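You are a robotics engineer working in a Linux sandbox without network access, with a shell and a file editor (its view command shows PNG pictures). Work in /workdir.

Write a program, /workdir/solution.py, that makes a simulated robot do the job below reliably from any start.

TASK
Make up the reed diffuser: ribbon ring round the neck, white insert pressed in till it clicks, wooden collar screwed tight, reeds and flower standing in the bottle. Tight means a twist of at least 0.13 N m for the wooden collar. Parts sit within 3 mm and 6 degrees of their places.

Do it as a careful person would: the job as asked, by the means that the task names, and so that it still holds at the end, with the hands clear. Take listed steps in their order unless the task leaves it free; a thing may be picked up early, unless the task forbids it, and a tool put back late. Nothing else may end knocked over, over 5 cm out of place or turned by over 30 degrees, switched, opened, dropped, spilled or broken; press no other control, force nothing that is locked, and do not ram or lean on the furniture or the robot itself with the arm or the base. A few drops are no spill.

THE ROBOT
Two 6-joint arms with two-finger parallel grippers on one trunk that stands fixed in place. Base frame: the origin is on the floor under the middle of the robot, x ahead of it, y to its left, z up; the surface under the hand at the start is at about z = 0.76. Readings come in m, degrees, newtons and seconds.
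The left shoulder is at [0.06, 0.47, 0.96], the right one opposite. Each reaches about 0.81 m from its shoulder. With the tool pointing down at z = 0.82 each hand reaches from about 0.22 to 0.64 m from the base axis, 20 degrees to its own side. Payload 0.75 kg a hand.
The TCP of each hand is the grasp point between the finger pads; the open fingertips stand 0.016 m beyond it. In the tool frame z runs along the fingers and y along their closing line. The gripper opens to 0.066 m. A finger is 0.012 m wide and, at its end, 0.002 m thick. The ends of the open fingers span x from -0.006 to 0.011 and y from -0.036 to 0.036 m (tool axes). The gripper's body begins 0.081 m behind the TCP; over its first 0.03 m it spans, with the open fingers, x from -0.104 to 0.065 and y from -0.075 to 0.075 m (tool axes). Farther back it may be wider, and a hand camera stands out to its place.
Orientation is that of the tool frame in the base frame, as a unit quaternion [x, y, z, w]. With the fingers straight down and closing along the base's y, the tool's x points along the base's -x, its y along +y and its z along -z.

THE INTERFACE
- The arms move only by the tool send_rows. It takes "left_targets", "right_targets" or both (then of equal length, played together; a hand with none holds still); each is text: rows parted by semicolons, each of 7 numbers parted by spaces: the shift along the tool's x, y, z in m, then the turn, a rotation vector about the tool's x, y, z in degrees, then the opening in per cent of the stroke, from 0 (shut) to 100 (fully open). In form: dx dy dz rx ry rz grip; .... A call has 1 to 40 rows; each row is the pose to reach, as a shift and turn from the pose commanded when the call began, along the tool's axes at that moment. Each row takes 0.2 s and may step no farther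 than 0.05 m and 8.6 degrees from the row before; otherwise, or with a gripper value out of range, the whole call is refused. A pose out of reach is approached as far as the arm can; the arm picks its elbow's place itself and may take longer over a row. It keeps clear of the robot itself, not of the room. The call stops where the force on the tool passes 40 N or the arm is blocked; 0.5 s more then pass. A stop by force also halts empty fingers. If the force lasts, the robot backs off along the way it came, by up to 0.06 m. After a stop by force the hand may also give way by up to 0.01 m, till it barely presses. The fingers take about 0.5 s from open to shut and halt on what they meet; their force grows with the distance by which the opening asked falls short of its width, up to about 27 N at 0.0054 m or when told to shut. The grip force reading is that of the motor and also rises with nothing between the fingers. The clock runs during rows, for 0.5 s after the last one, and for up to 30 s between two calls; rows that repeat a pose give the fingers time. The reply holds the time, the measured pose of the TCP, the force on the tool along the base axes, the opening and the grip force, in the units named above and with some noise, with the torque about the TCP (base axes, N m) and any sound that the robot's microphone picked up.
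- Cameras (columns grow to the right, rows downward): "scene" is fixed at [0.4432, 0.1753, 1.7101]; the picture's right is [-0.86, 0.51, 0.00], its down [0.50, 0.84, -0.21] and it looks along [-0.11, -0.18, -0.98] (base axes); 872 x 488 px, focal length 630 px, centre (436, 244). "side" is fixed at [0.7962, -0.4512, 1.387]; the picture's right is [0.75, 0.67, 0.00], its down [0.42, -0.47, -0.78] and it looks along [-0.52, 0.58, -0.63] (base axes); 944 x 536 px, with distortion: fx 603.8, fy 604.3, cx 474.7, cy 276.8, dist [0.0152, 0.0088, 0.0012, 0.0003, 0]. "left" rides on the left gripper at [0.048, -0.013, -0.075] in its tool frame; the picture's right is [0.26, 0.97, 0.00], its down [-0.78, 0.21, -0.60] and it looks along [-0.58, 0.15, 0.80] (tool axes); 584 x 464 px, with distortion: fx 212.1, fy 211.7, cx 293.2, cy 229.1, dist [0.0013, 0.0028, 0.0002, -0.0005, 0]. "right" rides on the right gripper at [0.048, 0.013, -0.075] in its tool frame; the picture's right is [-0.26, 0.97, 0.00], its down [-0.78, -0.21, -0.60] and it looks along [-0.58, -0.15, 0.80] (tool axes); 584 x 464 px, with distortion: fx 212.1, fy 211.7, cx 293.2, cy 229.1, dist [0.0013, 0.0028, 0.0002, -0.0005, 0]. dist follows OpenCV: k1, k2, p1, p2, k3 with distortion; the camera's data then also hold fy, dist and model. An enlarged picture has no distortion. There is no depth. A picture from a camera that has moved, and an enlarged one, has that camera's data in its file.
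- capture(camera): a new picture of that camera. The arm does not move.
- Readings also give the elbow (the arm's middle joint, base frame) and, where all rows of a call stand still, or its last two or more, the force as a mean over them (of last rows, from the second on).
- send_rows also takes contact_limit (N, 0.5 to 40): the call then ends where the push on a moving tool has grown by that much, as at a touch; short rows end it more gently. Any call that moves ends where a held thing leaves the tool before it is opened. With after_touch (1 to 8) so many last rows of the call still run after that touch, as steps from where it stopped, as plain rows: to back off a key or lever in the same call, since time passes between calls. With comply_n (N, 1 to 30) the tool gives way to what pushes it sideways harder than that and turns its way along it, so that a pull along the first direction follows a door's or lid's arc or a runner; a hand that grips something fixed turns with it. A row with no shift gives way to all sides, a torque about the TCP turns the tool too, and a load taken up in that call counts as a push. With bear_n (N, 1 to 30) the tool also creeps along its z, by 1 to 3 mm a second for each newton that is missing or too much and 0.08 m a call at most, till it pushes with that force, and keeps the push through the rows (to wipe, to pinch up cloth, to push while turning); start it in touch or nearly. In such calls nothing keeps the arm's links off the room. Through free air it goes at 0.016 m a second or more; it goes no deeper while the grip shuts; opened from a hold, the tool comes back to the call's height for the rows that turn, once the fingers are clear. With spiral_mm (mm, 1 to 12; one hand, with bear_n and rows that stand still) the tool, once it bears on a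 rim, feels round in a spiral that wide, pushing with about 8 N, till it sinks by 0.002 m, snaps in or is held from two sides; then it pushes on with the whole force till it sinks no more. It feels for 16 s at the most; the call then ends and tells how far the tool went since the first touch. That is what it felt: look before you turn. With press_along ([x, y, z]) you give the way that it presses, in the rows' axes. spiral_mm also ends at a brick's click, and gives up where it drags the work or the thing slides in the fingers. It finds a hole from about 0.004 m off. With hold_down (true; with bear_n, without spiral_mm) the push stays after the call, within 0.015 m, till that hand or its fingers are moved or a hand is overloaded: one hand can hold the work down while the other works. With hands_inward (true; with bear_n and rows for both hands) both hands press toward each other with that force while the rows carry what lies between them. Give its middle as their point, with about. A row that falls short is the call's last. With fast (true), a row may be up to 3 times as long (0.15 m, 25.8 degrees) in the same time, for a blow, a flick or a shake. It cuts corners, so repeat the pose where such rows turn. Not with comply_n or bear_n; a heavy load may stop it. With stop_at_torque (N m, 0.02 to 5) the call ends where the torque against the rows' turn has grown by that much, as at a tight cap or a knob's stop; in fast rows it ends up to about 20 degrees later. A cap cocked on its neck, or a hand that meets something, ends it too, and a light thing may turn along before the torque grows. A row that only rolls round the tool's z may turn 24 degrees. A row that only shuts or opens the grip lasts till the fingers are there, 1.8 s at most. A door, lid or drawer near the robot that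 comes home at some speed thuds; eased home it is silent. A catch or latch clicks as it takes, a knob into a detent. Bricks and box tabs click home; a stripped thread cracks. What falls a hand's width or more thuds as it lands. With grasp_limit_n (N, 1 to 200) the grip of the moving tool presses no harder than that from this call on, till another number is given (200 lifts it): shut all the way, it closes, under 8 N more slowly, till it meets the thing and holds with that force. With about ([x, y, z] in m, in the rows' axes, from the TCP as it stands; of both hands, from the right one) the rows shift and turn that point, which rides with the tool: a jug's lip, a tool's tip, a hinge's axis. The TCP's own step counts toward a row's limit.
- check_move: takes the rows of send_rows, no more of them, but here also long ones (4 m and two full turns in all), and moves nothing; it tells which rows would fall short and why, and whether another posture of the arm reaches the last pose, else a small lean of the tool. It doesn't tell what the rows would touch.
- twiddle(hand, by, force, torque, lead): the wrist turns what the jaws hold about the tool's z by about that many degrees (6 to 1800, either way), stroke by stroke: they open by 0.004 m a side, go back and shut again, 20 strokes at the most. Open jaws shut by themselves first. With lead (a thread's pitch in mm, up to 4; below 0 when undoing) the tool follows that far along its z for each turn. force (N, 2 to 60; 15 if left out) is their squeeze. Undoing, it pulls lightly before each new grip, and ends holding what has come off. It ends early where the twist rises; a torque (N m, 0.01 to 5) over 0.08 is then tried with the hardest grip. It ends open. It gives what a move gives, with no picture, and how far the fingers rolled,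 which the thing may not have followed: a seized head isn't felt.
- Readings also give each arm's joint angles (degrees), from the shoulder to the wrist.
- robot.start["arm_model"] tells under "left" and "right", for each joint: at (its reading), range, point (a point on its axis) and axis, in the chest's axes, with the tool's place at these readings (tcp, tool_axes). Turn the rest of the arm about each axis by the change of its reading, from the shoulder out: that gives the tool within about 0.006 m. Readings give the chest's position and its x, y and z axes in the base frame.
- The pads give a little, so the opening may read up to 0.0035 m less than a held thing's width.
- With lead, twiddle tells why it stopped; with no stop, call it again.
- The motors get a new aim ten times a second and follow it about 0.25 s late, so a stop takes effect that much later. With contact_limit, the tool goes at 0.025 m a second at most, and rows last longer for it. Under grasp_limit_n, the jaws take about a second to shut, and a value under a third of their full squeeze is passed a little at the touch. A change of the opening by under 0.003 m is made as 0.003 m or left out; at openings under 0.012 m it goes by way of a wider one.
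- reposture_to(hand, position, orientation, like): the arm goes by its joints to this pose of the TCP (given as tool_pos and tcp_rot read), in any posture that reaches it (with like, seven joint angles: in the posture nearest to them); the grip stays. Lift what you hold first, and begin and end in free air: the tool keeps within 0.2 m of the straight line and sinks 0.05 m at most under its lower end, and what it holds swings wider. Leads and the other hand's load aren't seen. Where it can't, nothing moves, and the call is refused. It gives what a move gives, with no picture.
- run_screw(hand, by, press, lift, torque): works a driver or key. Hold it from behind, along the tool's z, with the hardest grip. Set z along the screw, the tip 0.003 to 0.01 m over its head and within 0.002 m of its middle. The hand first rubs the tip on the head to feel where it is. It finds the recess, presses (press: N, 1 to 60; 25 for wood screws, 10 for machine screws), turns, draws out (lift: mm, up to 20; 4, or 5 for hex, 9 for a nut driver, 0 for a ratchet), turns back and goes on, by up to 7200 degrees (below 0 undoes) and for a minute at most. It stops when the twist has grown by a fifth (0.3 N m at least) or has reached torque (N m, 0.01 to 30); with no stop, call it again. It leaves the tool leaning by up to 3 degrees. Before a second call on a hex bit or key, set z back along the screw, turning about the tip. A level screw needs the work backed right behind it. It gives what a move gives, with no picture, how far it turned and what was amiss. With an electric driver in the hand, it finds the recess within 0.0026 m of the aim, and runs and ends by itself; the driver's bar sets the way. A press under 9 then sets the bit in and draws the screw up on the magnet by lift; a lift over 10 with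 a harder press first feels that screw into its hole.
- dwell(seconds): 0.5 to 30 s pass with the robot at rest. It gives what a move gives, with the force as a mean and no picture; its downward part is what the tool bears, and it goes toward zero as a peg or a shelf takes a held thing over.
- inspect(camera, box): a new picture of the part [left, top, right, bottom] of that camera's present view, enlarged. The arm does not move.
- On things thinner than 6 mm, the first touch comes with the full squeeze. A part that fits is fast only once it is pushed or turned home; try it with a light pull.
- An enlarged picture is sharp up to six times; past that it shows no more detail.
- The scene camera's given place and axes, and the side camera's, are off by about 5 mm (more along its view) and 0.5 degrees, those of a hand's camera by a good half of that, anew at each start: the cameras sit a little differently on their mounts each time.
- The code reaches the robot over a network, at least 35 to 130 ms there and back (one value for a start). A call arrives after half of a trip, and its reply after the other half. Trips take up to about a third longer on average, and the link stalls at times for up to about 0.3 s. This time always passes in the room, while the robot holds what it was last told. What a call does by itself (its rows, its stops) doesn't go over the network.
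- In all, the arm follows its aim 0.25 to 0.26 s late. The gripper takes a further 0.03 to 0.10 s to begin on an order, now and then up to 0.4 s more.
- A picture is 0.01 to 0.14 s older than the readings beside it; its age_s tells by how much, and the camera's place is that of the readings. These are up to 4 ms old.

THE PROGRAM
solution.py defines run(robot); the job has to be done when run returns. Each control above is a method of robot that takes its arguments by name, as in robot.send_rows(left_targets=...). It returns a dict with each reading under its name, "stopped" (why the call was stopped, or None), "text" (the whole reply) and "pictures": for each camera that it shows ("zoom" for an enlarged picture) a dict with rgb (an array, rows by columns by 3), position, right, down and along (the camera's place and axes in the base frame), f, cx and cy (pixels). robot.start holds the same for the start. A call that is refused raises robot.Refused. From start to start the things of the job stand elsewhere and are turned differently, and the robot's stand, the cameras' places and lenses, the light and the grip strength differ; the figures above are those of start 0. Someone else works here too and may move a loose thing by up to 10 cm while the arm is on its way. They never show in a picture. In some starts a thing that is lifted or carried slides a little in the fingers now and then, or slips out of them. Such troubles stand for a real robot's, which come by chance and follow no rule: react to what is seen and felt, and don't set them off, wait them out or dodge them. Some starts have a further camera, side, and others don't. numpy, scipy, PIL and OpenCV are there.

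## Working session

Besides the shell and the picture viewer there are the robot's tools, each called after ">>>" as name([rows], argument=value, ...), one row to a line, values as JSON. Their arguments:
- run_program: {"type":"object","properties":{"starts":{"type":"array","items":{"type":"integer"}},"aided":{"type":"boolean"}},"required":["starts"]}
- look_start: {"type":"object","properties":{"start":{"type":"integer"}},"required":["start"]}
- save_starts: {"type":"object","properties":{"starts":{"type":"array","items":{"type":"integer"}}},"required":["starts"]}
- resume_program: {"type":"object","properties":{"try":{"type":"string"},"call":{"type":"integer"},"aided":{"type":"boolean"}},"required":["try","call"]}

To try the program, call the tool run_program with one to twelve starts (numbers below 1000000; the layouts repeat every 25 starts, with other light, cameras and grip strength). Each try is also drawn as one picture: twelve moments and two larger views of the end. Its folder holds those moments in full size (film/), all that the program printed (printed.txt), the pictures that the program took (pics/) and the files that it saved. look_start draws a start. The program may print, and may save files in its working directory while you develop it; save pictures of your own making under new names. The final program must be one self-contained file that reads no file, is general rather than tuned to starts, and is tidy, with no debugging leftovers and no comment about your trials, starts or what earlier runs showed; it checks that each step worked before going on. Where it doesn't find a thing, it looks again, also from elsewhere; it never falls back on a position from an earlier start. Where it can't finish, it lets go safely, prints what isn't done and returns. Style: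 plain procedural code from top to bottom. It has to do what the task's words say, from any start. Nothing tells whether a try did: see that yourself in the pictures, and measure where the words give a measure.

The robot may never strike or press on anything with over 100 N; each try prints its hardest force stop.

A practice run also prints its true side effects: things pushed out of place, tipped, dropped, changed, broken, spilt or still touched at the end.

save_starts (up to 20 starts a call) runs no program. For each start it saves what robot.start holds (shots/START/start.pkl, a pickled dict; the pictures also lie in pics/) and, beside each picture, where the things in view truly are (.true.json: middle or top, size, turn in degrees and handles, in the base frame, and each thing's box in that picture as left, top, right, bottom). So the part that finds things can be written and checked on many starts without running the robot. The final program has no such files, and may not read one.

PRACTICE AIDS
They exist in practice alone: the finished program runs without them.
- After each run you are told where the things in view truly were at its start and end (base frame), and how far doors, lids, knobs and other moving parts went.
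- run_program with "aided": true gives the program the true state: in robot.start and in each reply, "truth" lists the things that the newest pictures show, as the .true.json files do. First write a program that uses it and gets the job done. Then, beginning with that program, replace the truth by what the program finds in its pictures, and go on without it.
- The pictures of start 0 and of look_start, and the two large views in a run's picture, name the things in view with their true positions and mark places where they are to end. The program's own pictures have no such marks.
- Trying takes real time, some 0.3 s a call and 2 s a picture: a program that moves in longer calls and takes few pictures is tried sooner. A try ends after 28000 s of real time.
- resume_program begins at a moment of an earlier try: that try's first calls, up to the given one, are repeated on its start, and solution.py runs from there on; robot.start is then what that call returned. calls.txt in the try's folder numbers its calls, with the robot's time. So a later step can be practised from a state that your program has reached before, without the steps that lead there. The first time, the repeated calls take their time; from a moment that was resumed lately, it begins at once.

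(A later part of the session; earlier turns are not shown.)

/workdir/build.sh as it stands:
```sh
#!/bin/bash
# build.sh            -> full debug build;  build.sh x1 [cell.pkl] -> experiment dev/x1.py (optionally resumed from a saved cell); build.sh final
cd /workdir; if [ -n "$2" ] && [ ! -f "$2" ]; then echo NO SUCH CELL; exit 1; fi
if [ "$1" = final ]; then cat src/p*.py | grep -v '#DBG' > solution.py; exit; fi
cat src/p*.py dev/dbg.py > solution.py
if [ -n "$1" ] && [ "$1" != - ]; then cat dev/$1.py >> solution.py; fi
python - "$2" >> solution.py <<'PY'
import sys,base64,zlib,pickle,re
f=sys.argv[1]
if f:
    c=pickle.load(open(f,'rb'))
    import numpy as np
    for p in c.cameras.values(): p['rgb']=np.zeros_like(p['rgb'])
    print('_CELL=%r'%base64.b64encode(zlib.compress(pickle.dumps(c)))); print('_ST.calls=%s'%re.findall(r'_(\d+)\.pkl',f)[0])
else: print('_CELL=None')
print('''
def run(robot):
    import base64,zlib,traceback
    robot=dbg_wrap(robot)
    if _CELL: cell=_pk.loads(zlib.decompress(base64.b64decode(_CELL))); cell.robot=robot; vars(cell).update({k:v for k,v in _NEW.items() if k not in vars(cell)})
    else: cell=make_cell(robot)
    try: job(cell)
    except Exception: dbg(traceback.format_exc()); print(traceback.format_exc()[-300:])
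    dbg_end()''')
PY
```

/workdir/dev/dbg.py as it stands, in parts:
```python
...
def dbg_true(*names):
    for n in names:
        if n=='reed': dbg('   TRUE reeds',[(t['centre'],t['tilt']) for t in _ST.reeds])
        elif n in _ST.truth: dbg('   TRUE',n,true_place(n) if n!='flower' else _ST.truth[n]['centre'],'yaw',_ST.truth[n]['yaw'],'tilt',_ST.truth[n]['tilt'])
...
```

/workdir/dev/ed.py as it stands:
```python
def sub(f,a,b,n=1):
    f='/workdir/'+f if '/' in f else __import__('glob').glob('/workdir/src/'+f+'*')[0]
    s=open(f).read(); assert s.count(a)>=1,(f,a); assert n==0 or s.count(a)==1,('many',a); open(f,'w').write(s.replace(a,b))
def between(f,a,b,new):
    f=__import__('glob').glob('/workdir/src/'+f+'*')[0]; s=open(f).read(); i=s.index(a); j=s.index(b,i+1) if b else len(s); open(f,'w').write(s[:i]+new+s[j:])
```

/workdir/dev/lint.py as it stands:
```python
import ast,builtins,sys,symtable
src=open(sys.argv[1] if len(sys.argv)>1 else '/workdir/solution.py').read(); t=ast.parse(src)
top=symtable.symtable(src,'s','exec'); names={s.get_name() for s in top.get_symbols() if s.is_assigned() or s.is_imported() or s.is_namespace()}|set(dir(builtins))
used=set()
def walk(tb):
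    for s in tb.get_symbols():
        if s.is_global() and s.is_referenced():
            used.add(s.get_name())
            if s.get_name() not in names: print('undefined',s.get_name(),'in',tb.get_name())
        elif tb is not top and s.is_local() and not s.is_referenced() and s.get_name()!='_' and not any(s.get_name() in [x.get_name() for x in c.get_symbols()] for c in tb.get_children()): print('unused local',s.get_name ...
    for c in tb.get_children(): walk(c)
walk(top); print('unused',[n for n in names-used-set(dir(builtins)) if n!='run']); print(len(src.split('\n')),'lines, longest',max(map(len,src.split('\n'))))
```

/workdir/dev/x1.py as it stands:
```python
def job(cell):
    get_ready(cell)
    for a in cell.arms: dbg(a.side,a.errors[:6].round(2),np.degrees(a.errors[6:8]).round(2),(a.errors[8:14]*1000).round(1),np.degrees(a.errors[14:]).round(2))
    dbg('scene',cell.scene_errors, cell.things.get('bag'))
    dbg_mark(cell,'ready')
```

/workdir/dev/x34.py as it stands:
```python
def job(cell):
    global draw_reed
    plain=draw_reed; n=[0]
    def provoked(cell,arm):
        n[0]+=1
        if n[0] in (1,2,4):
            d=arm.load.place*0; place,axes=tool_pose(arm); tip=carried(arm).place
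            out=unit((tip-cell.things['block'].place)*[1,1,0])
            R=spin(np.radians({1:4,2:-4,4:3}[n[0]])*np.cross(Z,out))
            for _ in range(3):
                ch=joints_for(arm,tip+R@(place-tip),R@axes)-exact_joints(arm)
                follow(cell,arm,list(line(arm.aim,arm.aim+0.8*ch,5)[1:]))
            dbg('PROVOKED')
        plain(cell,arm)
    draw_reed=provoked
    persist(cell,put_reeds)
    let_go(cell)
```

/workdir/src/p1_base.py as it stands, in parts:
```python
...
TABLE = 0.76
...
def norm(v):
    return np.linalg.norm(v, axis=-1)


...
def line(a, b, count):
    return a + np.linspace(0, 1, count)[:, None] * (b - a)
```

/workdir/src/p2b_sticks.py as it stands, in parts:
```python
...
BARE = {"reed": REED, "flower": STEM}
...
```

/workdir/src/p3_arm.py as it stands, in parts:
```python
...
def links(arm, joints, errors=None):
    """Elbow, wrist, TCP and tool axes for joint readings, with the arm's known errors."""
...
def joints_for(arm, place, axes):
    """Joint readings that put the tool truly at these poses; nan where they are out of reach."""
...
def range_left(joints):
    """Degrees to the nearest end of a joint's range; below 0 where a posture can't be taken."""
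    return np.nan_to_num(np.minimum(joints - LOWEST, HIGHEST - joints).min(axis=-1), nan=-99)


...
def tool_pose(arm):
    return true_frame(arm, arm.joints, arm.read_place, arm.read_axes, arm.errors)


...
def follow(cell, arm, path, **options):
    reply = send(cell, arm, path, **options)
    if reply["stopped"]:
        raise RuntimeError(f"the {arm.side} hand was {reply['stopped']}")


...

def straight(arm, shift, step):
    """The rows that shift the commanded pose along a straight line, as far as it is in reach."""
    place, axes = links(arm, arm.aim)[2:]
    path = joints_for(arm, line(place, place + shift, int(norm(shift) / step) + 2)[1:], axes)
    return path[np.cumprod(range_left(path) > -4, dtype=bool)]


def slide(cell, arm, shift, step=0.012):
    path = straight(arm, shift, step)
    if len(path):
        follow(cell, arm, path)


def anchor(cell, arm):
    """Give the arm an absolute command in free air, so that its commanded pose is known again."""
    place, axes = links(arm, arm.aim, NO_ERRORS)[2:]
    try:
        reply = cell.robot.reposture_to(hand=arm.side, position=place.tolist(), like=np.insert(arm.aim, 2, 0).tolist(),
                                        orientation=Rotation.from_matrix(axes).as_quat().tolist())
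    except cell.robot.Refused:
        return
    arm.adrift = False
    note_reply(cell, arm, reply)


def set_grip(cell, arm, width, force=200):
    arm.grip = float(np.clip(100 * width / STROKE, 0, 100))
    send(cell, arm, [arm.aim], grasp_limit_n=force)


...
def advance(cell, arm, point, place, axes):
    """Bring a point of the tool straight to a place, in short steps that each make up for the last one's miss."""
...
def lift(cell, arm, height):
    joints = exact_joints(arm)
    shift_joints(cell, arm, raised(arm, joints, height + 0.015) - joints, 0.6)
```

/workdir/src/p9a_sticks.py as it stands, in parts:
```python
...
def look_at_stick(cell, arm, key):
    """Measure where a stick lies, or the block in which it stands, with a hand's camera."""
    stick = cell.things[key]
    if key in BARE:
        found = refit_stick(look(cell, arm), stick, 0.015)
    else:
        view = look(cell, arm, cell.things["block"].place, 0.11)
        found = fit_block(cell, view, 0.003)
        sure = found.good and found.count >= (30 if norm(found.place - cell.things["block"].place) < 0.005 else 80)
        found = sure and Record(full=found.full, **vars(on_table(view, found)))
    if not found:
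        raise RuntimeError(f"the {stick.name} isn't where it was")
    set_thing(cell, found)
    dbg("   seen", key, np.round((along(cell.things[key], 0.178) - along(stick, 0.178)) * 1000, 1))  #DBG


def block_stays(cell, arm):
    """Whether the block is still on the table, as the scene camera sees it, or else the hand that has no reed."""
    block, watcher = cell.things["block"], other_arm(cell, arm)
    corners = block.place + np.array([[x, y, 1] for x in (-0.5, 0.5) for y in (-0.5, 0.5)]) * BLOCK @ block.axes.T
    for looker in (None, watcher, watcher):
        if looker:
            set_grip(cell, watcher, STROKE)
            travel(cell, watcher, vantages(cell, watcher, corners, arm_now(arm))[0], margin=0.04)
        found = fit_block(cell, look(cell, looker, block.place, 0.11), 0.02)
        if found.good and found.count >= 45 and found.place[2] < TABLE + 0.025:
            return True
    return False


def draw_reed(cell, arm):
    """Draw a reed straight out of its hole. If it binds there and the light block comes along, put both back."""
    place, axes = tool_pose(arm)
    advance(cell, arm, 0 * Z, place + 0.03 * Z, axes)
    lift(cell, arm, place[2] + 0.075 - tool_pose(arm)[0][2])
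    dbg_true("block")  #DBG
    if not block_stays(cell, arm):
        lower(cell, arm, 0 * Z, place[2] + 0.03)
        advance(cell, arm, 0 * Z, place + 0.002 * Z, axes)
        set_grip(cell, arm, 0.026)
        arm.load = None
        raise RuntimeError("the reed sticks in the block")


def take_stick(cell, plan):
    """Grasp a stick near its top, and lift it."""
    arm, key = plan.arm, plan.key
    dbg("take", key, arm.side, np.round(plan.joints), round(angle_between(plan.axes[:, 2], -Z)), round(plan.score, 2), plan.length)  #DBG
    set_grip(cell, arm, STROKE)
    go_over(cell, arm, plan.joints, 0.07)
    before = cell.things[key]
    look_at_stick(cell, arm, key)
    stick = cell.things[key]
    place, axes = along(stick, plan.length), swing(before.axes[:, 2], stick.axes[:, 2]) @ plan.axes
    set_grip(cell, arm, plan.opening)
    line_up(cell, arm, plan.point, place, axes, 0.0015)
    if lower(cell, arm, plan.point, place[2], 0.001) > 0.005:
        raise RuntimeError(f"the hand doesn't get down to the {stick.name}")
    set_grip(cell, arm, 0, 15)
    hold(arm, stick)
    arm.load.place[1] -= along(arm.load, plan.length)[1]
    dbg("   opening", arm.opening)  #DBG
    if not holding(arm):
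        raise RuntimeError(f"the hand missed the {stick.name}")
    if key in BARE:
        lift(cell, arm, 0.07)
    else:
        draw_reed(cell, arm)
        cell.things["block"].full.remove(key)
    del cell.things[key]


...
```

```bash
cd /workdir; grep -E "take|block|advance|PROV|TROUBLE|stick \[|head|TEXT|Error" runs/069_start13/out.txt | cut -c8-170 | awk '/stick \[/{if(!s)print; s=1; next} /take/{s=0} {print}'
```

```text
c450 take 1 right [ 28.  34.  88.  47. 110.  44.] 70 1.85 0.178
c453    block 1.0 126 [-0.1  0.2 -0.6]
c463 PROVOKED
c464    advance [-0.6 -0.8 -4.9] [-0.3 -0.1  0.3]
c465    advance [-2.1 -2.6 -6.3] [-1.5  0.8  0.3]
c466    advance [-1.   0.   0.4] [-0.   0.  -0.1]
c467    advance [-0.4  0.2 -1.1] [-0.  -0.1 -0.1]
c468    advance [0.5 0.1 0.4] [-0.  -0.1  0.1]
c469    advance [ 0.5 -0.3  0.6] [ 0.  -0.2  0.1]
c470    advance [0.3 0.4 1.9] [ 0.1 -0.1 -0.1]
c471    TRUE block [ 0.345 -0.147  0.859] yaw -101.0 tilt 10
c472    block 0.0 0 [0. 0. 0.]
c475    block 0.0 0 [0. 0. 0.]
c478    block 0.0 0 [0. 0. 0.]
c482    advance [1.  0.2 3.1] [ 0.6 -0.3 -0.2]
c483    advance [-0.6  2.3  3.5] [0.3 0.2 0.2]
c484    advance [-1.9  3.8  5.4] [ 0.7 -0.1  0.2]
c485    advance [ 1.5 -3.3 -5.6] [-1.2  0.1 -0.1]
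c486    advance [ 1.6 -2.8 -1.8] [-0.8  0.  -0.1]
c487    advance [ 0.9 -1.7  0.9] [-0.1  0.2 -0.4]
c488    advance [-0.   0.2 -1. ] [ 0.1  0.1 -0.3]
c489 TROUBLE the reed sticks in the block
c501    survey block [ 0.302  -0.2436  0.76  ] [0, 1, 2]
c522 take 1 right [  3.  14. 125.  55.  93.  38.] 70 1.85 0.178
c525    block 0.97 145 [-0.3  0.1 -0.6]
c534 PROVOKED
c535    advance [-0.5  0.3 -3.8] [-0.3 -0.1 -0. ]
c536    advance [-0.2  0.9 -1.3] [-0.5  0.  -0.1]
c537    advance [-0.4  0.4 -0.1] [-0.2  0.1  0.4]
c538    advance [0.1 0.4 0.2] [-0.1 -0.2  0.2]
c539    advance [-0.2 -0.9 -1.1] [-0.   0.3  0.1]
c540    advance [ 0.4 -0.6  1.1] [-0.   0.3 -0.2]
c541    advance [ 0.4 -0.2  1.8] [ 0.1  0.  -0.2]
c542    TRUE block [ 0.297 -0.236  0.76 ] yaw 114.0 tilt 0
c543    block 1.0 102 [ 2.1  7.2 -3.4]
c549    stick [[4.1, 9.1, 0.8], [1.9, -1.6, 0.0]]
c603 take 0 right [ 18.  27.  91.  32. 108.  38.] 55 1.85 0.178
c606    block 1.0 139 [ 0.6  8.2 -0.5]
c616    advance [-0.7 -0.5 -4.4] [-0.1  0.3  0.1]
c617    advance [-1.2 -0.8 -5.3] [-0.6  1.1  0.2]
c618    advance [ 0.7  0.4 -0.9] [-0.1  0.4  0. ]
c619    advance [1.  1.  0.1] [ 0.2 -0.5 -0.1]
c620    advance [-1.2 -0.1 -0.4] [ 0.2 -0.   0.1]
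c621    advance [-0.9  0.1 -0.5] [0.1 0.2 0.1]
c622    advance [-0.1  0.3  2.5] [-0.1 -0.1 -0.2]
c623    TRUE block [ 0.297 -0.236  0.76 ] yaw 114.0 tilt 0
c624    block 0.94 119 [ 0.9 -0.4 -2. ]
c631    stick [[1.2, -1.7, -0.1], [1.1, -1.6, -0.1]]
c684 take 2 right [ 71.  34.  89. -51. 111. -41.] 70 1.84 0.178
c687    block 0.89 65 [ 0.8 -0.5 -1.4]
c697 PROVOKED
c698    advance [-0.4  0.4 -3.6] [-0.3  0.4  0. ]
c699    advance [-0.6  0.2 -6.6] [-1.   0.5  0.1]
c700    advance [-0.4  0.3 -3. ] [-0.4  0.   0.1]
c701    advance [-0.2  0.5  1. ] [ 0.4 -0.   0.2]
c702    advance [-0.7  0.4  1.4] [-0.1  0.  -0.1]
c703    advance [-0.2  0.6 -1.3] [-0.3  0.1 -0.1]
c704    advance [0.3 0.6 1.8] [ 0.1 -0.1 -0.1]
c705    TRUE block [ 0.297 -0.23   0.76 ] yaw 114.0 tilt 0
c706    block 1.0 19 [ 0.9  4.  -6. ]
c709    block 1.0 79 [-0.5  5.7 -2.9]
c716    stick [[-3.4, -1.3, -0.2], [3.1, -1.6, -0.1]]
c770    survey block [ 0.3028 -0.2292  0.76  ] []
```

```bash
cd /workdir; cat > /tmp/e1.py <<'E'
exec(open('/workdir/dev/ed.py').read())
sub('p9a','''    for looker in (None, watcher, watcher):''','''    for looker, edges in ((None, 80), (watcher, 45), (watcher, 25)):''')
sub('p9a','''        if found.good and found.count >= 45 and found.place[2] < TABLE + 0.025:
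            return True
''','''        if found.good and found.count >= edges:
            return found.place[2] < TABLE + 0.008
''')
between('p9a','def draw_reed(cell, arm):','def take_stick(cell, plan):','''def draw_reed(cell, arm):
    """Draw a reed straight up, nearly out of its hole. If it binds there and the light block comes along, put both back."""
    place, axes = tool_pose(arm)
    advance(cell, arm, 0 * Z, place + 0.019 * Z, axes)
    stays = block_stays(cell, arm)
    dbg_true("block")  #DBG
    if not stays:
        advance(cell, arm, 0 * Z, place, axes)
        set_grip(cell, arm, 0.026)
        arm.load = None
        raise RuntimeError("the reed sticks in the block")


''')
sub('p9a','''    if key in BARE:
        lift(cell, arm, 0.07)
    else:
        draw_reed(cell, arm)
        cell.things["block"].full.remove(key)
    del cell.things[key]
''','''    if key not in BARE:
        draw_reed(cell, arm)
        cell.things["block"].full.remove(key)
    del cell.things[key]
    lift(cell, arm, 0.06)
''')
between('p3','def straight(arm, shift, step):','def anchor(cell, arm):','''def slide(cell, arm, shift, step=0.012):
    """Shift the commanded pose along a straight line, as far as it is in reach."""
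    place, axes = links(arm, arm.aim)[2:]
    path = joints_for(arm, line(place, place + shift, int(norm(shift) / step) + 2)[1:], axes)
    path = path[np.cumprod(range_left(path) > -4, dtype=bool)]
    if len(path):
        follow(cell, arm, path)


''')
E
python /tmp/e1.py; sed -i 's/if n\[0\] in (1,2,4):/if n[0] in (1,3,5):/; s/{1:4,2:-4,4:3}/{1:3.5,3:4,5:3}/' dev/x34.py; ./build.sh x34 runs/067_start13/cell_s8_450.pkl
```

```text
(no output)
```

>>> resume_program(try="067_start13", call=450, aided=true)

```text
start 13: the program ran to its end; ended at 789 s after 239 calls; force stops 0; side effects: none; picture: runs/070_start13/film.png
truly, at the start (base frame, m): diffuser bottle middle [0.358, 0.054, 0.819], turned -58.0 degrees; ribbon ring middle [0.392, -0.039, 0.764], turned -72.0 degrees; reed middle [0.301, -0.107, 0.859], turned -92.0 degrees; reed middle [0.299, -0.182, 0.859], turned -92.0 degrees; reed middle [0.353, -0.109, 0.859], turned -92.0 degrees; wood flower middle [0.226, -0.176, 0.771], turned 12.0 degrees; neck insert middle [0.41, -0.108, 0.766], turned -151.0 degrees; wooden collar middle [0.256, 0.082, 0.772], turned -116.0 degrees; reed block middle [0.326, -0.146, 0.777], turned -92.0 degrees; fern gift bow middle [0.603, 0.141, 0.986], turned -88.0 degrees; fern gift bag front handle middle [0.621, 0.145, 1.003], turned -88.0 degrees; 50 dollar hang tag middle [0.353, 0.237, 0.76], turned -177.0 degrees; 35 dollar hang tag middle [0.295, 0.237, 0.76], turned 180.0 degrees; clear cap middle [0.65, 0.109, 0.934], turned -86.0 degrees; 25 dollar hang tag middle [0.238, 0.237, 0.76], turned 177.0 degrees; fern gift bag back handle middle [0.667, 0.15, 1.009], turned -90.0 degrees
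truly, at the end (base frame, m): diffuser bottle middle [0.358, 0.055, 0.819], turned -55.0 degrees; ribbon ring middle [0.36, 0.056, 0.856], turned 116.0 degrees; reed middle [0.357, 0.054, 0.866], turned -134.0 degrees; reed middle [0.36, 0.056, 0.866], turned -132.0 degrees; reed middle [0.355, 0.058, 0.866], turned -135.0 degrees; wood flower middle [0.226, -0.176, 0.771], turned 12.0 degrees; neck insert middle [0.358, 0.055, 0.874], turned 135.0 degrees; wooden collar middle [0.358, 0.055, 0.875], turned -133.0 degrees; tape backing middle [0.524, -0.486, 0.76], its own corners [[0.56, -0.466, 0.76], [0.486, -0.47, 0.76], [0.488, -0.506, 0.76], [0.563, -0.502, 0.76]], 100% lying open; 50 dollar hang tag middle [0.353, 0.237, 0.76], turned -177.0 degrees; 35 dollar hang tag middle [0.295, 0.237, 0.76], turned 180.0 degrees; 25 dollar hang tag middle [0.238, 0.237, 0.76], turned 177.0 degrees
```

```bash
cd /workdir; grep -E "take|block|PROV|TROUBLE|stick \[|head|TEXT|Error" runs/070_start13/out.txt | cut -c8-170 | awk '/stick \[/{if(!s)print; s=1; next} /take/{s=0} {print}'; grep advance runs/070_start13/out.txt | head -14 | cut -c8-100
```

```text
c450 take 1 right [ 28.  34.  88.  47. 110.  44.] 70 1.85 0.178
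c453    block 1.0 125 [-0.2  0.  -0.7]
c463 PROVOKED
c471    block 1.0 139 [-0.9 -7.8 -1.4]
c471    TRUE block [ 0.325 -0.153  0.76 ] yaw -93.0 tilt 0
c478    stick [[-0.2, 2.1, 0.1], [-0.0, -2.5, -0.1]]
c527 take 2 right [ 30.  46.  67.  57. 109.  59.] 70 1.85 0.178
c530    block 0.92 139 [ 0.8 -5.4 -1.1]
c545    block 0.99 129 [ 0.2 -0.3 -1.6]
c545    TRUE block [ 0.327 -0.151  0.76 ] yaw -93.0 tilt 0
c552    stick [[-1.7, 0.1, -0.1], [1.3, -3.8, -0.1]]
c599 take 3 right [ 34.  41.  75.  54. 109.  53.] 70 1.85 0.178
c602    block 0.95 123 [-0.5 -0.2 -1. ]
c618 PROVOKED
c626    block 1.0 129 [-3.2 17.1 -1.5]
c626    TRUE block [ 0.323 -0.134  0.76 ] yaw -75.0 tilt 0
c633    stick [[-7.3, 14.8, 0.3], [1.3, -4.4, -0.2]]
c687    survey block [ 0.3285 -0.1335  0.76  ] []
c464    advance [-0.6 -0.7 -2.9] [-0.1 -0.1  0. ]
c465    advance [-1.  -1.7 -5.2] [-1.   0.2 -0. ]
c466    advance [-1.4 -1.4 -0.9] [-0.7  0.3 -0.1]
c467    advance [ 0.2 -0.1  0.4] [-0.   0.  -0.1]
c468    advance [ 0.4 -0.4 -1.1] [0.1 0.2 0. ]
c469    advance [ 0.2 -0.   0.7] [ 0.2 -0.2  0.1]
c470    advance [0.3 0.1 0.9] [ 0.1 -0.2 -0. ]
c538    advance [-0.1  0.  -3.2] [0. 0. 0.]
c539    advance [-0.7 -0.2 -5. ] [-0.3  0.5  0. ]
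c540    advance [-1.4 -0.6 -6.6] [-0.6  1.   0. ]
c541    advance [-0.6 -0.3  0.3] [-0.   0.  -0.1]
c542    advance [1.  0.1 0.4] [-0.   0.1  0.1]
c543    advance [ 0.7  0.3 -0.4] [-0.1  0.1  0. ]
c544    advance [0.6 0.3 2.2] [ 0.2 -0.2  0.1]
```

```bash
cd /workdir; ./build.sh final; python dev/lint.py 2>&1 | grep -E "undefined|unused \[" | head; wc -l solution.py
```

```text
unused []
2467 solution.py
```

>>> run_program(starts=[17,18])

```text
start 17: the program ran to its end; ended at 862 s after 707 calls; force stops 0; side effects: none; picture: runs/071_start17/film.png
truly, at the start (base frame, m): diffuser bottle middle [0.27, 0.05, 0.819], turned 137.0 degrees; ribbon ring middle [0.471, 0.111, 0.764], turned -15.0 degrees; reed middle [0.365, -0.04, 0.859], turned -104.0 degrees; reed middle [0.348, -0.113, 0.859], turned -104.0 degrees; reed middle [0.416, -0.052, 0.859], turned -104.0 degrees; wood flower middle [0.399, -0.288, 0.772], turned 70.0 degrees; neck insert middle [0.394, 0.038, 0.766], turned 73.0 degrees; wooden collar middle [0.447, 0.042, 0.772], turned -177.0 degrees; reed block middle [0.382, -0.082, 0.777], turned -104.0 degrees; 35 dollar hang tag middle [0.345, 0.237, 0.76], turned 180.0 degrees; 25 dollar hang tag middle [0.288, 0.237, 0.76], turned 177.0 degrees; 50 dollar hang tag middle [0.403, 0.237, 0.76], turned -177.0 degrees; fern gift bow middle [0.653, 0.141, 0.986], turned -88.0 degrees; fern gift bag front handle middle [0.671, 0.145, 1.003], turned -88.0 degrees; packed bath pouf middle [0.646, 0.167, 0.815], turned -86.0 degrees; clear cap middle [0.7, 0.109, 0.934], turned -86.0 degrees
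truly, at the end (base frame, m): diffuser bottle middle [0.268, 0.048, 0.819], turned 136.0 degrees; ribbon ring middle [0.269, 0.045, 0.856], turned 11.0 degrees; reed middle [0.273, 0.048, 0.866], turned -73.0 degrees; reed middle [0.266, 0.052, 0.867], turned -142.0 degrees; reed middle [0.263, 0.048, 0.867], turned -106.0 degrees; wood flower middle [0.265, 0.043, 0.89], turned -156.0 degrees; neck insert middle [0.268, 0.048, 0.874], turned 161.0 degrees; wooden collar middle [0.268, 0.048, 0.875], turned -166.0 degrees; tape backing middle [0.574, -0.486, 0.76], its own corners [[0.61, -0.466, 0.76], [0.536, -0.47, 0.76], [0.538, -0.506, 0.76], [0.613, -0.502, 0.76]], 100% lying open; 35 dollar hang tag middle [0.345, 0.237, 0.76], turned 180.0 degrees; 25 dollar hang tag middle [0.288, 0.237, 0.76], turned 177.0 degrees; 50 dollar hang tag middle [0.403, 0.237, 0.76], turned -177.0 degrees
The diffuser is made up.

start 18: the program ran to its end; ended at 1128 s after 859 calls; force stops 0; side effects: none; picture: runs/071_start18/film.png
truly, at the start (base frame, m): diffuser bottle middle [0.542, -0.044, 0.819], turned -102.0 degrees; ribbon ring middle [0.462, 0.237, 0.764], turned 162.0 degrees; reed middle [0.349, 0.054, 0.859], turned -93.0 degrees; reed middle [0.345, -0.021, 0.859], turned -93.0 degrees; reed middle [0.4, 0.051, 0.859], turned -93.0 degrees; wood flower middle [0.547, 0.148, 0.772], turned 167.0 degrees; neck insert middle [0.343, -0.093, 0.766], turned 38.0 degrees; wooden collar middle [0.458, 0.151, 0.772], turned 27.0 degrees; reed block middle [0.372, 0.015, 0.777], turned -93.0 degrees; 25 dollar hang tag middle [0.338, 0.387, 0.76], turned 177.0 degrees; 35 dollar hang tag middle [0.395, 0.387, 0.76], turned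 180.0 degrees; 50 dollar hang tag middle [0.452, 0.387, 0.76], turned -177.0 degrees; fern gift bow middle [0.703, 0.291, 0.986], turned -88.0 degrees; fern gift bag front handle middle [0.721, 0.295, 1.003], turned -88.0 degrees
truly, at the end (base frame, m): diffuser bottle middle [0.524, -0.122, 0.819], turned -100.0 degrees; ribbon ring middle [0.526, -0.119, 0.856], turned 140.0 degrees; reed middle [0.525, -0.126, 0.866], turned 21.0 degrees; reed middle [0.527, -0.122, 0.866], turned -144.0 degrees; reed middle [0.523, -0.118, 0.866], turned -110.0 degrees; wood flower middle [0.52, -0.127, 0.888], turned -30.0 degrees; neck insert middle [0.524, -0.122, 0.874], turned 94.0 degrees; wooden collar middle [0.524, -0.122, 0.875], turned 179.0 degrees; 25 dollar hang tag middle [0.338, 0.387, 0.76], turned 177.0 degrees; 35 dollar hang tag middle [0.395, 0.387, 0.76], turned 180.0 degrees; 50 dollar hang tag middle [0.452, 0.387, 0.76], turned -177.0 degrees; fern gift bow middle [0.703, 0.291, 0.986], turned -88.0 degrees
Trouble: the hand missed the collar.
The diffuser is made up.
```

View /workdir/runs/071_start18/film.png

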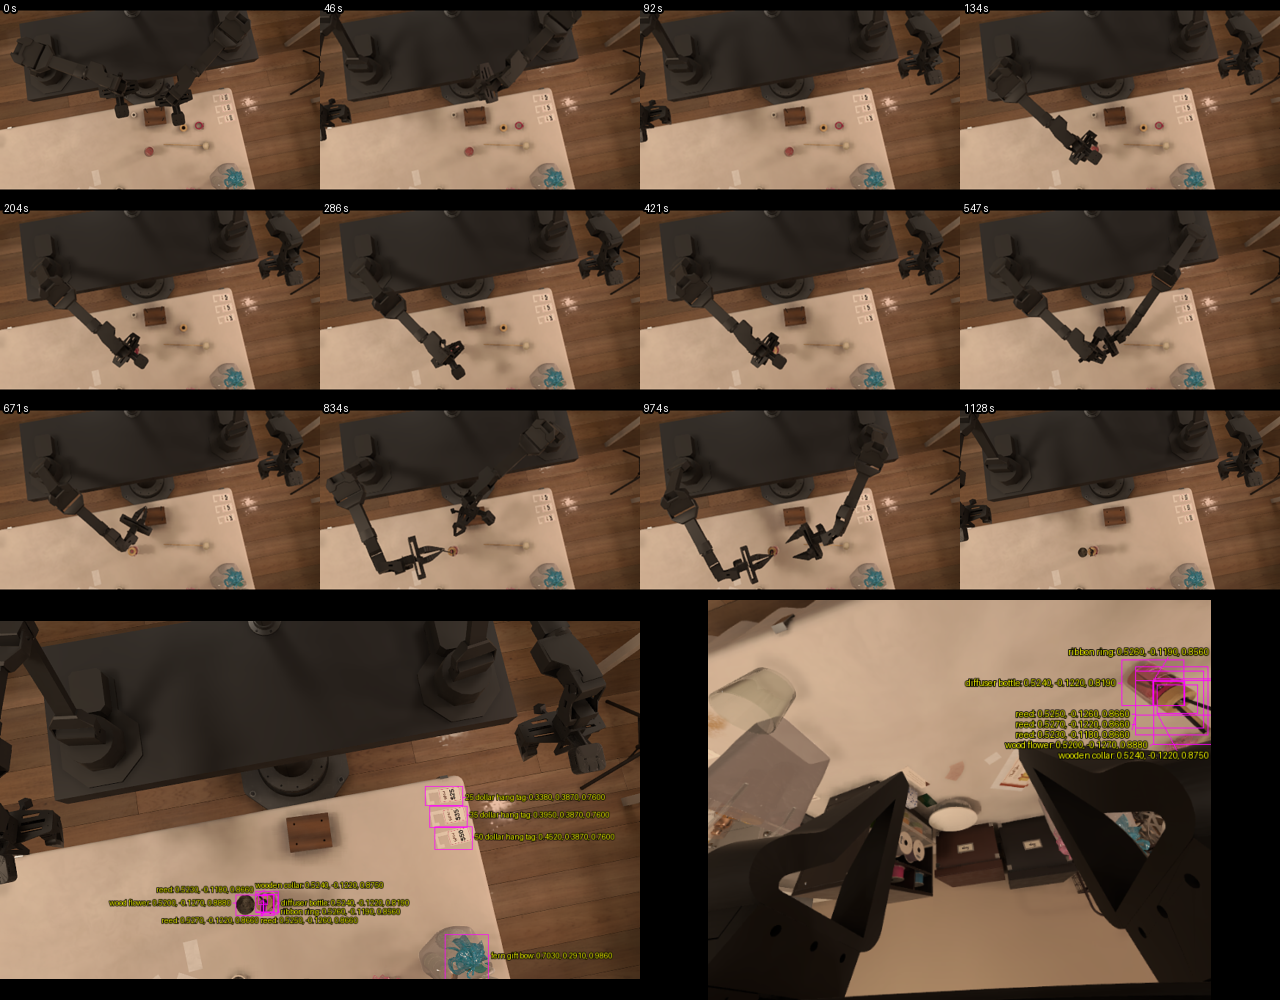

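```bash
cd /workdir; ls runs/071_start18/pics | grep png | wc -l; ls runs/071_start18/pics | grep png | sed -n '60,110p' | tr '\n' ' '; cat src/p8_collar.py
```

```text
135
215_zoom.png 216_zoom.png 232_zoom.png 254_zoom.png 258_zoom.png 259_zoom.png 262_zoom.png 263_zoom.png 266_zoom.png 267_zoom.png 285_scene.png 288_zoom.png 291_zoom.png 302_zoom.png 310_zoom.png 315_zoom.png 321_zoom.png 331_zoom.png 333_zoom.png 334_zoom.png 335_zoom.png 343_zoom.png 344_zoom.png 350_zoom.png 357_zoom.png 362_zoom.png 363_right.png 364_zoom.png 369_zoom.png 385_zoom.png 497_scene.png 498_zoom.png 499_zoom.png 500_zoom.png 503_zoom.png 521_zoom.png 565_zoom.png 580_zoom.png 583_zoom.png 589_zoom.png 592_zoom.png 607_zoom.png 609_zoom.png 631_zoom.png 633_zoom.png 656_zoom.png 673_zoom.png 679_zoom.png 682_zoom.png 694_zoom.png 696_zoom.png 

# ---------------------------------------------------------------- the collar

HOLD_POINT, SCREW_HEIGHT = 0.005 * Z, 0.126
# Side grasps on the bottle's body, with the camera on top: the tool's lean, and the height of the grasp.
HOLDS = [(70, 0.081), (65, 0.070), (60, 0.058), (55, 0.046)]


def hold_plans(cell, arm, place):
    """The ways in which an arm can hold a bottle that stands at a place, best first.

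    The hand comes down short of the bottle and goes in from the side, so that no finger lands on the ring's bow.
    """
    lean, height, bearing = np.array([grasp + (bearing,) for grasp in HOLDS for bearing in np.arange(0, 360, 6)]).T
    axes, hand, short = tool_axes(bearing, lean, 180), hand_beads(STROKE), 0.01 * Z - 0.04 * turn(2, bearing)[..., 0]
    joints, before = [joints_for(arm, place + height[:, None] * Z + shift - axes @ HOLD_POINT, axes) for shift in (0, short)]
    avoid = obstacles(cell, arm, bottle_parts(cell), other=False)
    bottle = placed(np.vstack([SHAPES["bottle"], beads(line(0.1 * Z, 0.122 * Z, 3), 0.021)]), place, np.eye(3))
    merit = np.minimum(np.minimum(range_left(joints), range_left(before)) / 6, 1)
    for postures in [joints] + [before + rise * RAISE for rise in (0, 3, 6, 9)]:
        able = merit > 0
        room, own = [clearance(arm, postures[able], hand, shape, table=False) for shape in (avoid, bottle)]
        merit[able] = np.min([merit[able], (room - 0.004) / 0.016, (own - 0.001) / 0.004], axis=0)
    return [Record(arm=arm, axes=axes[k], height=height[k], joints=joints[k], before=before[k], short=short[k], merit=merit[k])
            for k in np.argsort(0.1 * np.nan_to_num(awkwardness(joints)) - merit) if merit[k] > 0]


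def plan_screwing(cell, place):
    """How one hand can turn the collar of a bottle at a place while the other holds it; None if they can't."""
    hand, best = hand_beads(0.049), None
    for arm in cell.arms:
        axes = tool_axes(BEARINGS, 0)
        joints, merit = merits(cell, arm, 0 * Z, place + SCREW_HEIGHT * Z, axes, hand, bottle_parts(cell))
        order = np.argsort(joints[:, 5] * arm.mirror[5])
        joints, merit, axes = joints[order], merit[order], axes[order]
        for holder in hold_plans(cell, other_arm(cell, arm), place)[:24] if merit.max() > 0 else ():
            centres, radii = arm_beads(holder.arm, holder.joints[None], hand_beads(0.047))
            gaps = clearance(arm, joints - 0.4 * RAISE, hand, np.c_[centres[0], radii], table=False)
            both = np.minimum(merit, (gaps - 0.001) / 0.006)
            for steps in (4, 6, 8):
                windows = np.lib.stride_tricks.sliding_window_view(both, steps + 1).min(axis=1)
                k = np.argmax(windows)
                score = min(windows[k], holder.merit)
                if score > 0 and (best is None or score + 0.02 * steps > best.score):
                    best = Record(arm=arm, holder=holder, joints=joints[k], axes=axes[k], stroke=15 * steps, score=score + 0.02 * steps)
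    return best


def low_way_is_clear(cell, carry, place):
    """Whether the bottle can be carried straight to a place, just above the table."""
    shift = place - cell.things["bottle"].place
    way = placed(SHAPES["bottle"], cell.things["bottle"].place + 0.03 * Z, np.eye(3))[None] + line(0 * shift, shift, 12)[3:, None] @ np.eye(3, 4)
    way, avoid = way.reshape(-1, 1, 4), obstacles(cell, carry.arm, bottle_parts(cell), other=False)
    return np.min(norm(way[..., :3] - avoid[:, :3]) - way[..., 3] - avoid[:, 3]) > 0.012


def move_bottle(cell, least, distance=0.0):
    """Carry the bottle by its neck to a place that suits the screwing better than least. Gives whether there is one."""
    bottle, options = cell.things["bottle"], []
    for place in free_spots(cell, bottle):
        there = norm(place - bottle.place) > distance and plan_screwing(cell, place)
        carry = there and there.score > least and plan_carry(cell, bottle, place)
        if carry and low_way_is_clear(cell, carry, place):
            options.append((min(there.score, 0.9) + min(carry.score, 1.5) - 2 * norm(place - bottle.place), len(options), carry, place))
            if len(options) >= 8:
                break
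    if options:
        _, _, carry, place = max(options)
        dbg("   moving the bottle", np.round(place - bottle.place, 3))  #DBG
        take(cell, "bottle", carry)
        set_down(cell, carry.arm, place)
        dbg_true("bottle")  #DBG
    return bool(options)


def place_bottle(cell):
    """Move the bottle if it stands where one hand can't hold it while the other turns the collar."""
    here = plan_screwing(cell, cell.things["bottle"].place)
    dbg("place", here and round(here.score, 2))  #DBG
    if here is None and not move_bottle(cell, 0):
        raise RuntimeError("there is no place to hold the bottle")
    if here and here.score < 0.5:
        move_bottle(cell, here.score + 0.15)


def hold_bottle(cell, holder):
    """Take hold of the bottle's body from the side."""
    arm, bottle = holder.arm, cell.things["bottle"]
    set_grip(cell, arm, STROKE)
    go_over(cell, arm, holder.before, 0.14 - holder.height)
    found = cell.things["collar"]
    view = look(cell, arm, along(found, 0.012), 0.05)
    for reach in (0.008, 0.002):
        found = refit(cell, view, found, reach=reach, slack=(0.006,) * 3, lean=1.0)
    dbg("   side view", round(found.match, 2), np.round((found.place - cell.things["collar"].place) * 1000, 1))  #DBG
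    if found.match < 0.45 or norm((found.place - bottle.place)[:2]) > 0.012:
        raise RuntimeError("the bottle isn't where it was")
    place = np.r_[found.place[:2], TABLE + holder.height]
    line_up(cell, arm, HOLD_POINT, place + holder.short, holder.axes, 0.003, skew=1.0)
    if lower(cell, arm, HOLD_POINT, (place + holder.short)[2], 0.003) > 0.008:
        raise RuntimeError("the hand doesn't get down to the bottle")
    advance(cell, arm, HOLD_POINT, place + 0.003 * Z, holder.axes)
    set_grip(cell, arm, 0)
    dbg("   hold", arm.opening, np.round((point_now(arm, HOLD_POINT) - place) * 1000, 1), round(tool_pose(arm)[1][2, 1] * 57.3, 1))  #DBG
    if not 0.042 < arm.opening < 0.051:
        raise RuntimeError("the hand missed the bottle")


def roll(cell, arm, degrees, step=15):
    """Turn the tool about its z with the last joint alone. Gives the twist against that, in N m."""
    goal = arm.aim + np.eye(6)[5] * degrees * arm.mirror[5]
    reply = send(cell, arm, list(line(arm.aim, goal, int(abs(degrees) / step + 1.99))[1:]))
    if reply["stopped"]:
        raise RuntimeError(f"the {arm.side} hand was {reply['stopped']}")
    return reply[arm.side + "_wrist_torque"][2]


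def turn_till_tight(cell, arm, stroke_angle):
    """Turn the collar stroke by stroke, till the twist rises well over what is asked for, and does so again in a new grip."""
    twists, stalled = [0.04] * 3, False
    for _ in range(1200 // stroke_angle):
        set_grip(cell, arm, 0)
        if abs(arm.opening - GRASP["collar"].width + 0.001) > 0.004:
            raise RuntimeError("the hand missed the collar")
        turned, firm, rise = 0, 0, twists[-1] - 0.04
        while turned < stroke_angle:
            step = 3 if rise > 0.06 or firm else 10
            twists.append(roll(cell, arm, step))
            rise = twists[-1] - min(np.median(twists), 0.12)
            turned, firm = turned + step, firm + step if rise > 0.16 else max(firm - step, 0)
            if rise > 0.21 or firm >= 15:
                break
        cell.screwed += turned
        dbg("   stroke", cell.screwed, np.round(twists[-6:], 2), arm.opening, np.round(tool_pose(arm)[0] * 1000, 1))  #DBG
        stalled, again = rise > 0.21 or firm >= 15, stalled and turned <= 30
        if stalled:
            roll(cell, arm, -1.5)
        if stalled and again:
            if cell.screwed < 500:
                raise RuntimeError("the collar sticks before it is down")
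            return
        set_grip(cell, arm, 0.049)
        roll(cell, arm, 1.5 * stalled - turned, 22)
    raise RuntimeError("the collar doesn't get tight")


def screw_collar(cell):
    """Hold the bottle with one hand and screw the collar tight with the other."""
    plan = plan_screwing(cell, cell.things["bottle"].place)
    if plan is None:
        raise RuntimeError("the hands can't both get at the bottle")
    arm, holder = plan.arm, plan.holder.arm
    dbg("screw", arm.side, np.round(plan.joints), plan.stroke, round(plan.score, 2), plan.holder.height, np.round(plan.holder.joints))  #DBG
    hold_bottle(cell, plan.holder)
    set_grip(cell, arm, 0.054)
    travel(cell, arm, raised(arm, plan.joints, 0.05), margin=0.015)
    base = along(cell.things["bottle"], SEAT["collar"])
    view = look(cell, arm, base + 0.012 * Z, 0.05)
    guesses = spot(view, "collar", table_grid(base[:2] - 0.06, base[:2] + 0.06), base[2])
    found = guesses and refit(cell, view, guesses[0], reach=0.003, slack=(0.004, 0.004, 0.002), lean=2.0)
    if not found or found.match < 0.45 or norm(found.place - base) > 0.015:
        raise RuntimeError("the collar doesn't show on the bottle")
    dbg_compare(found)  #DBG
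    line_up(cell, arm, 0 * Z, np.r_[found.place[:2], TABLE + SCREW_HEIGHT], plan.axes, 0.001, skew=1.0)
    if lower(cell, arm, 0 * Z, TABLE + SCREW_HEIGHT) > 0.005:
        raise RuntimeError("the hand doesn't get down to the collar")
    shift_joints(cell, arm, 0.7 * RAISE)  # Too little to lift the hand, but it keeps it from sinking.
    turn_till_tight(cell, arm, plan.stroke)
    set_thing(cell, Record(name="bottle", place=np.r_[tool_pose(arm)[0][:2], TABLE], axes=np.eye(3)))
    set_grip(cell, arm, 0.052)
    lift(cell, arm, 0.05)
    park(cell, arm)
    set_grip(cell, holder, STROKE)
    lift(cell, holder, 0.165 - plan.holder.height)
    park(cell, holder)
    dbg_true("collar", "bottle")  #DBG
```

```bash
cd /workdir; cp -r src old/src_071; cp solution.py old/final_071.py
./build.sh x32
```

```text
(no output)
```

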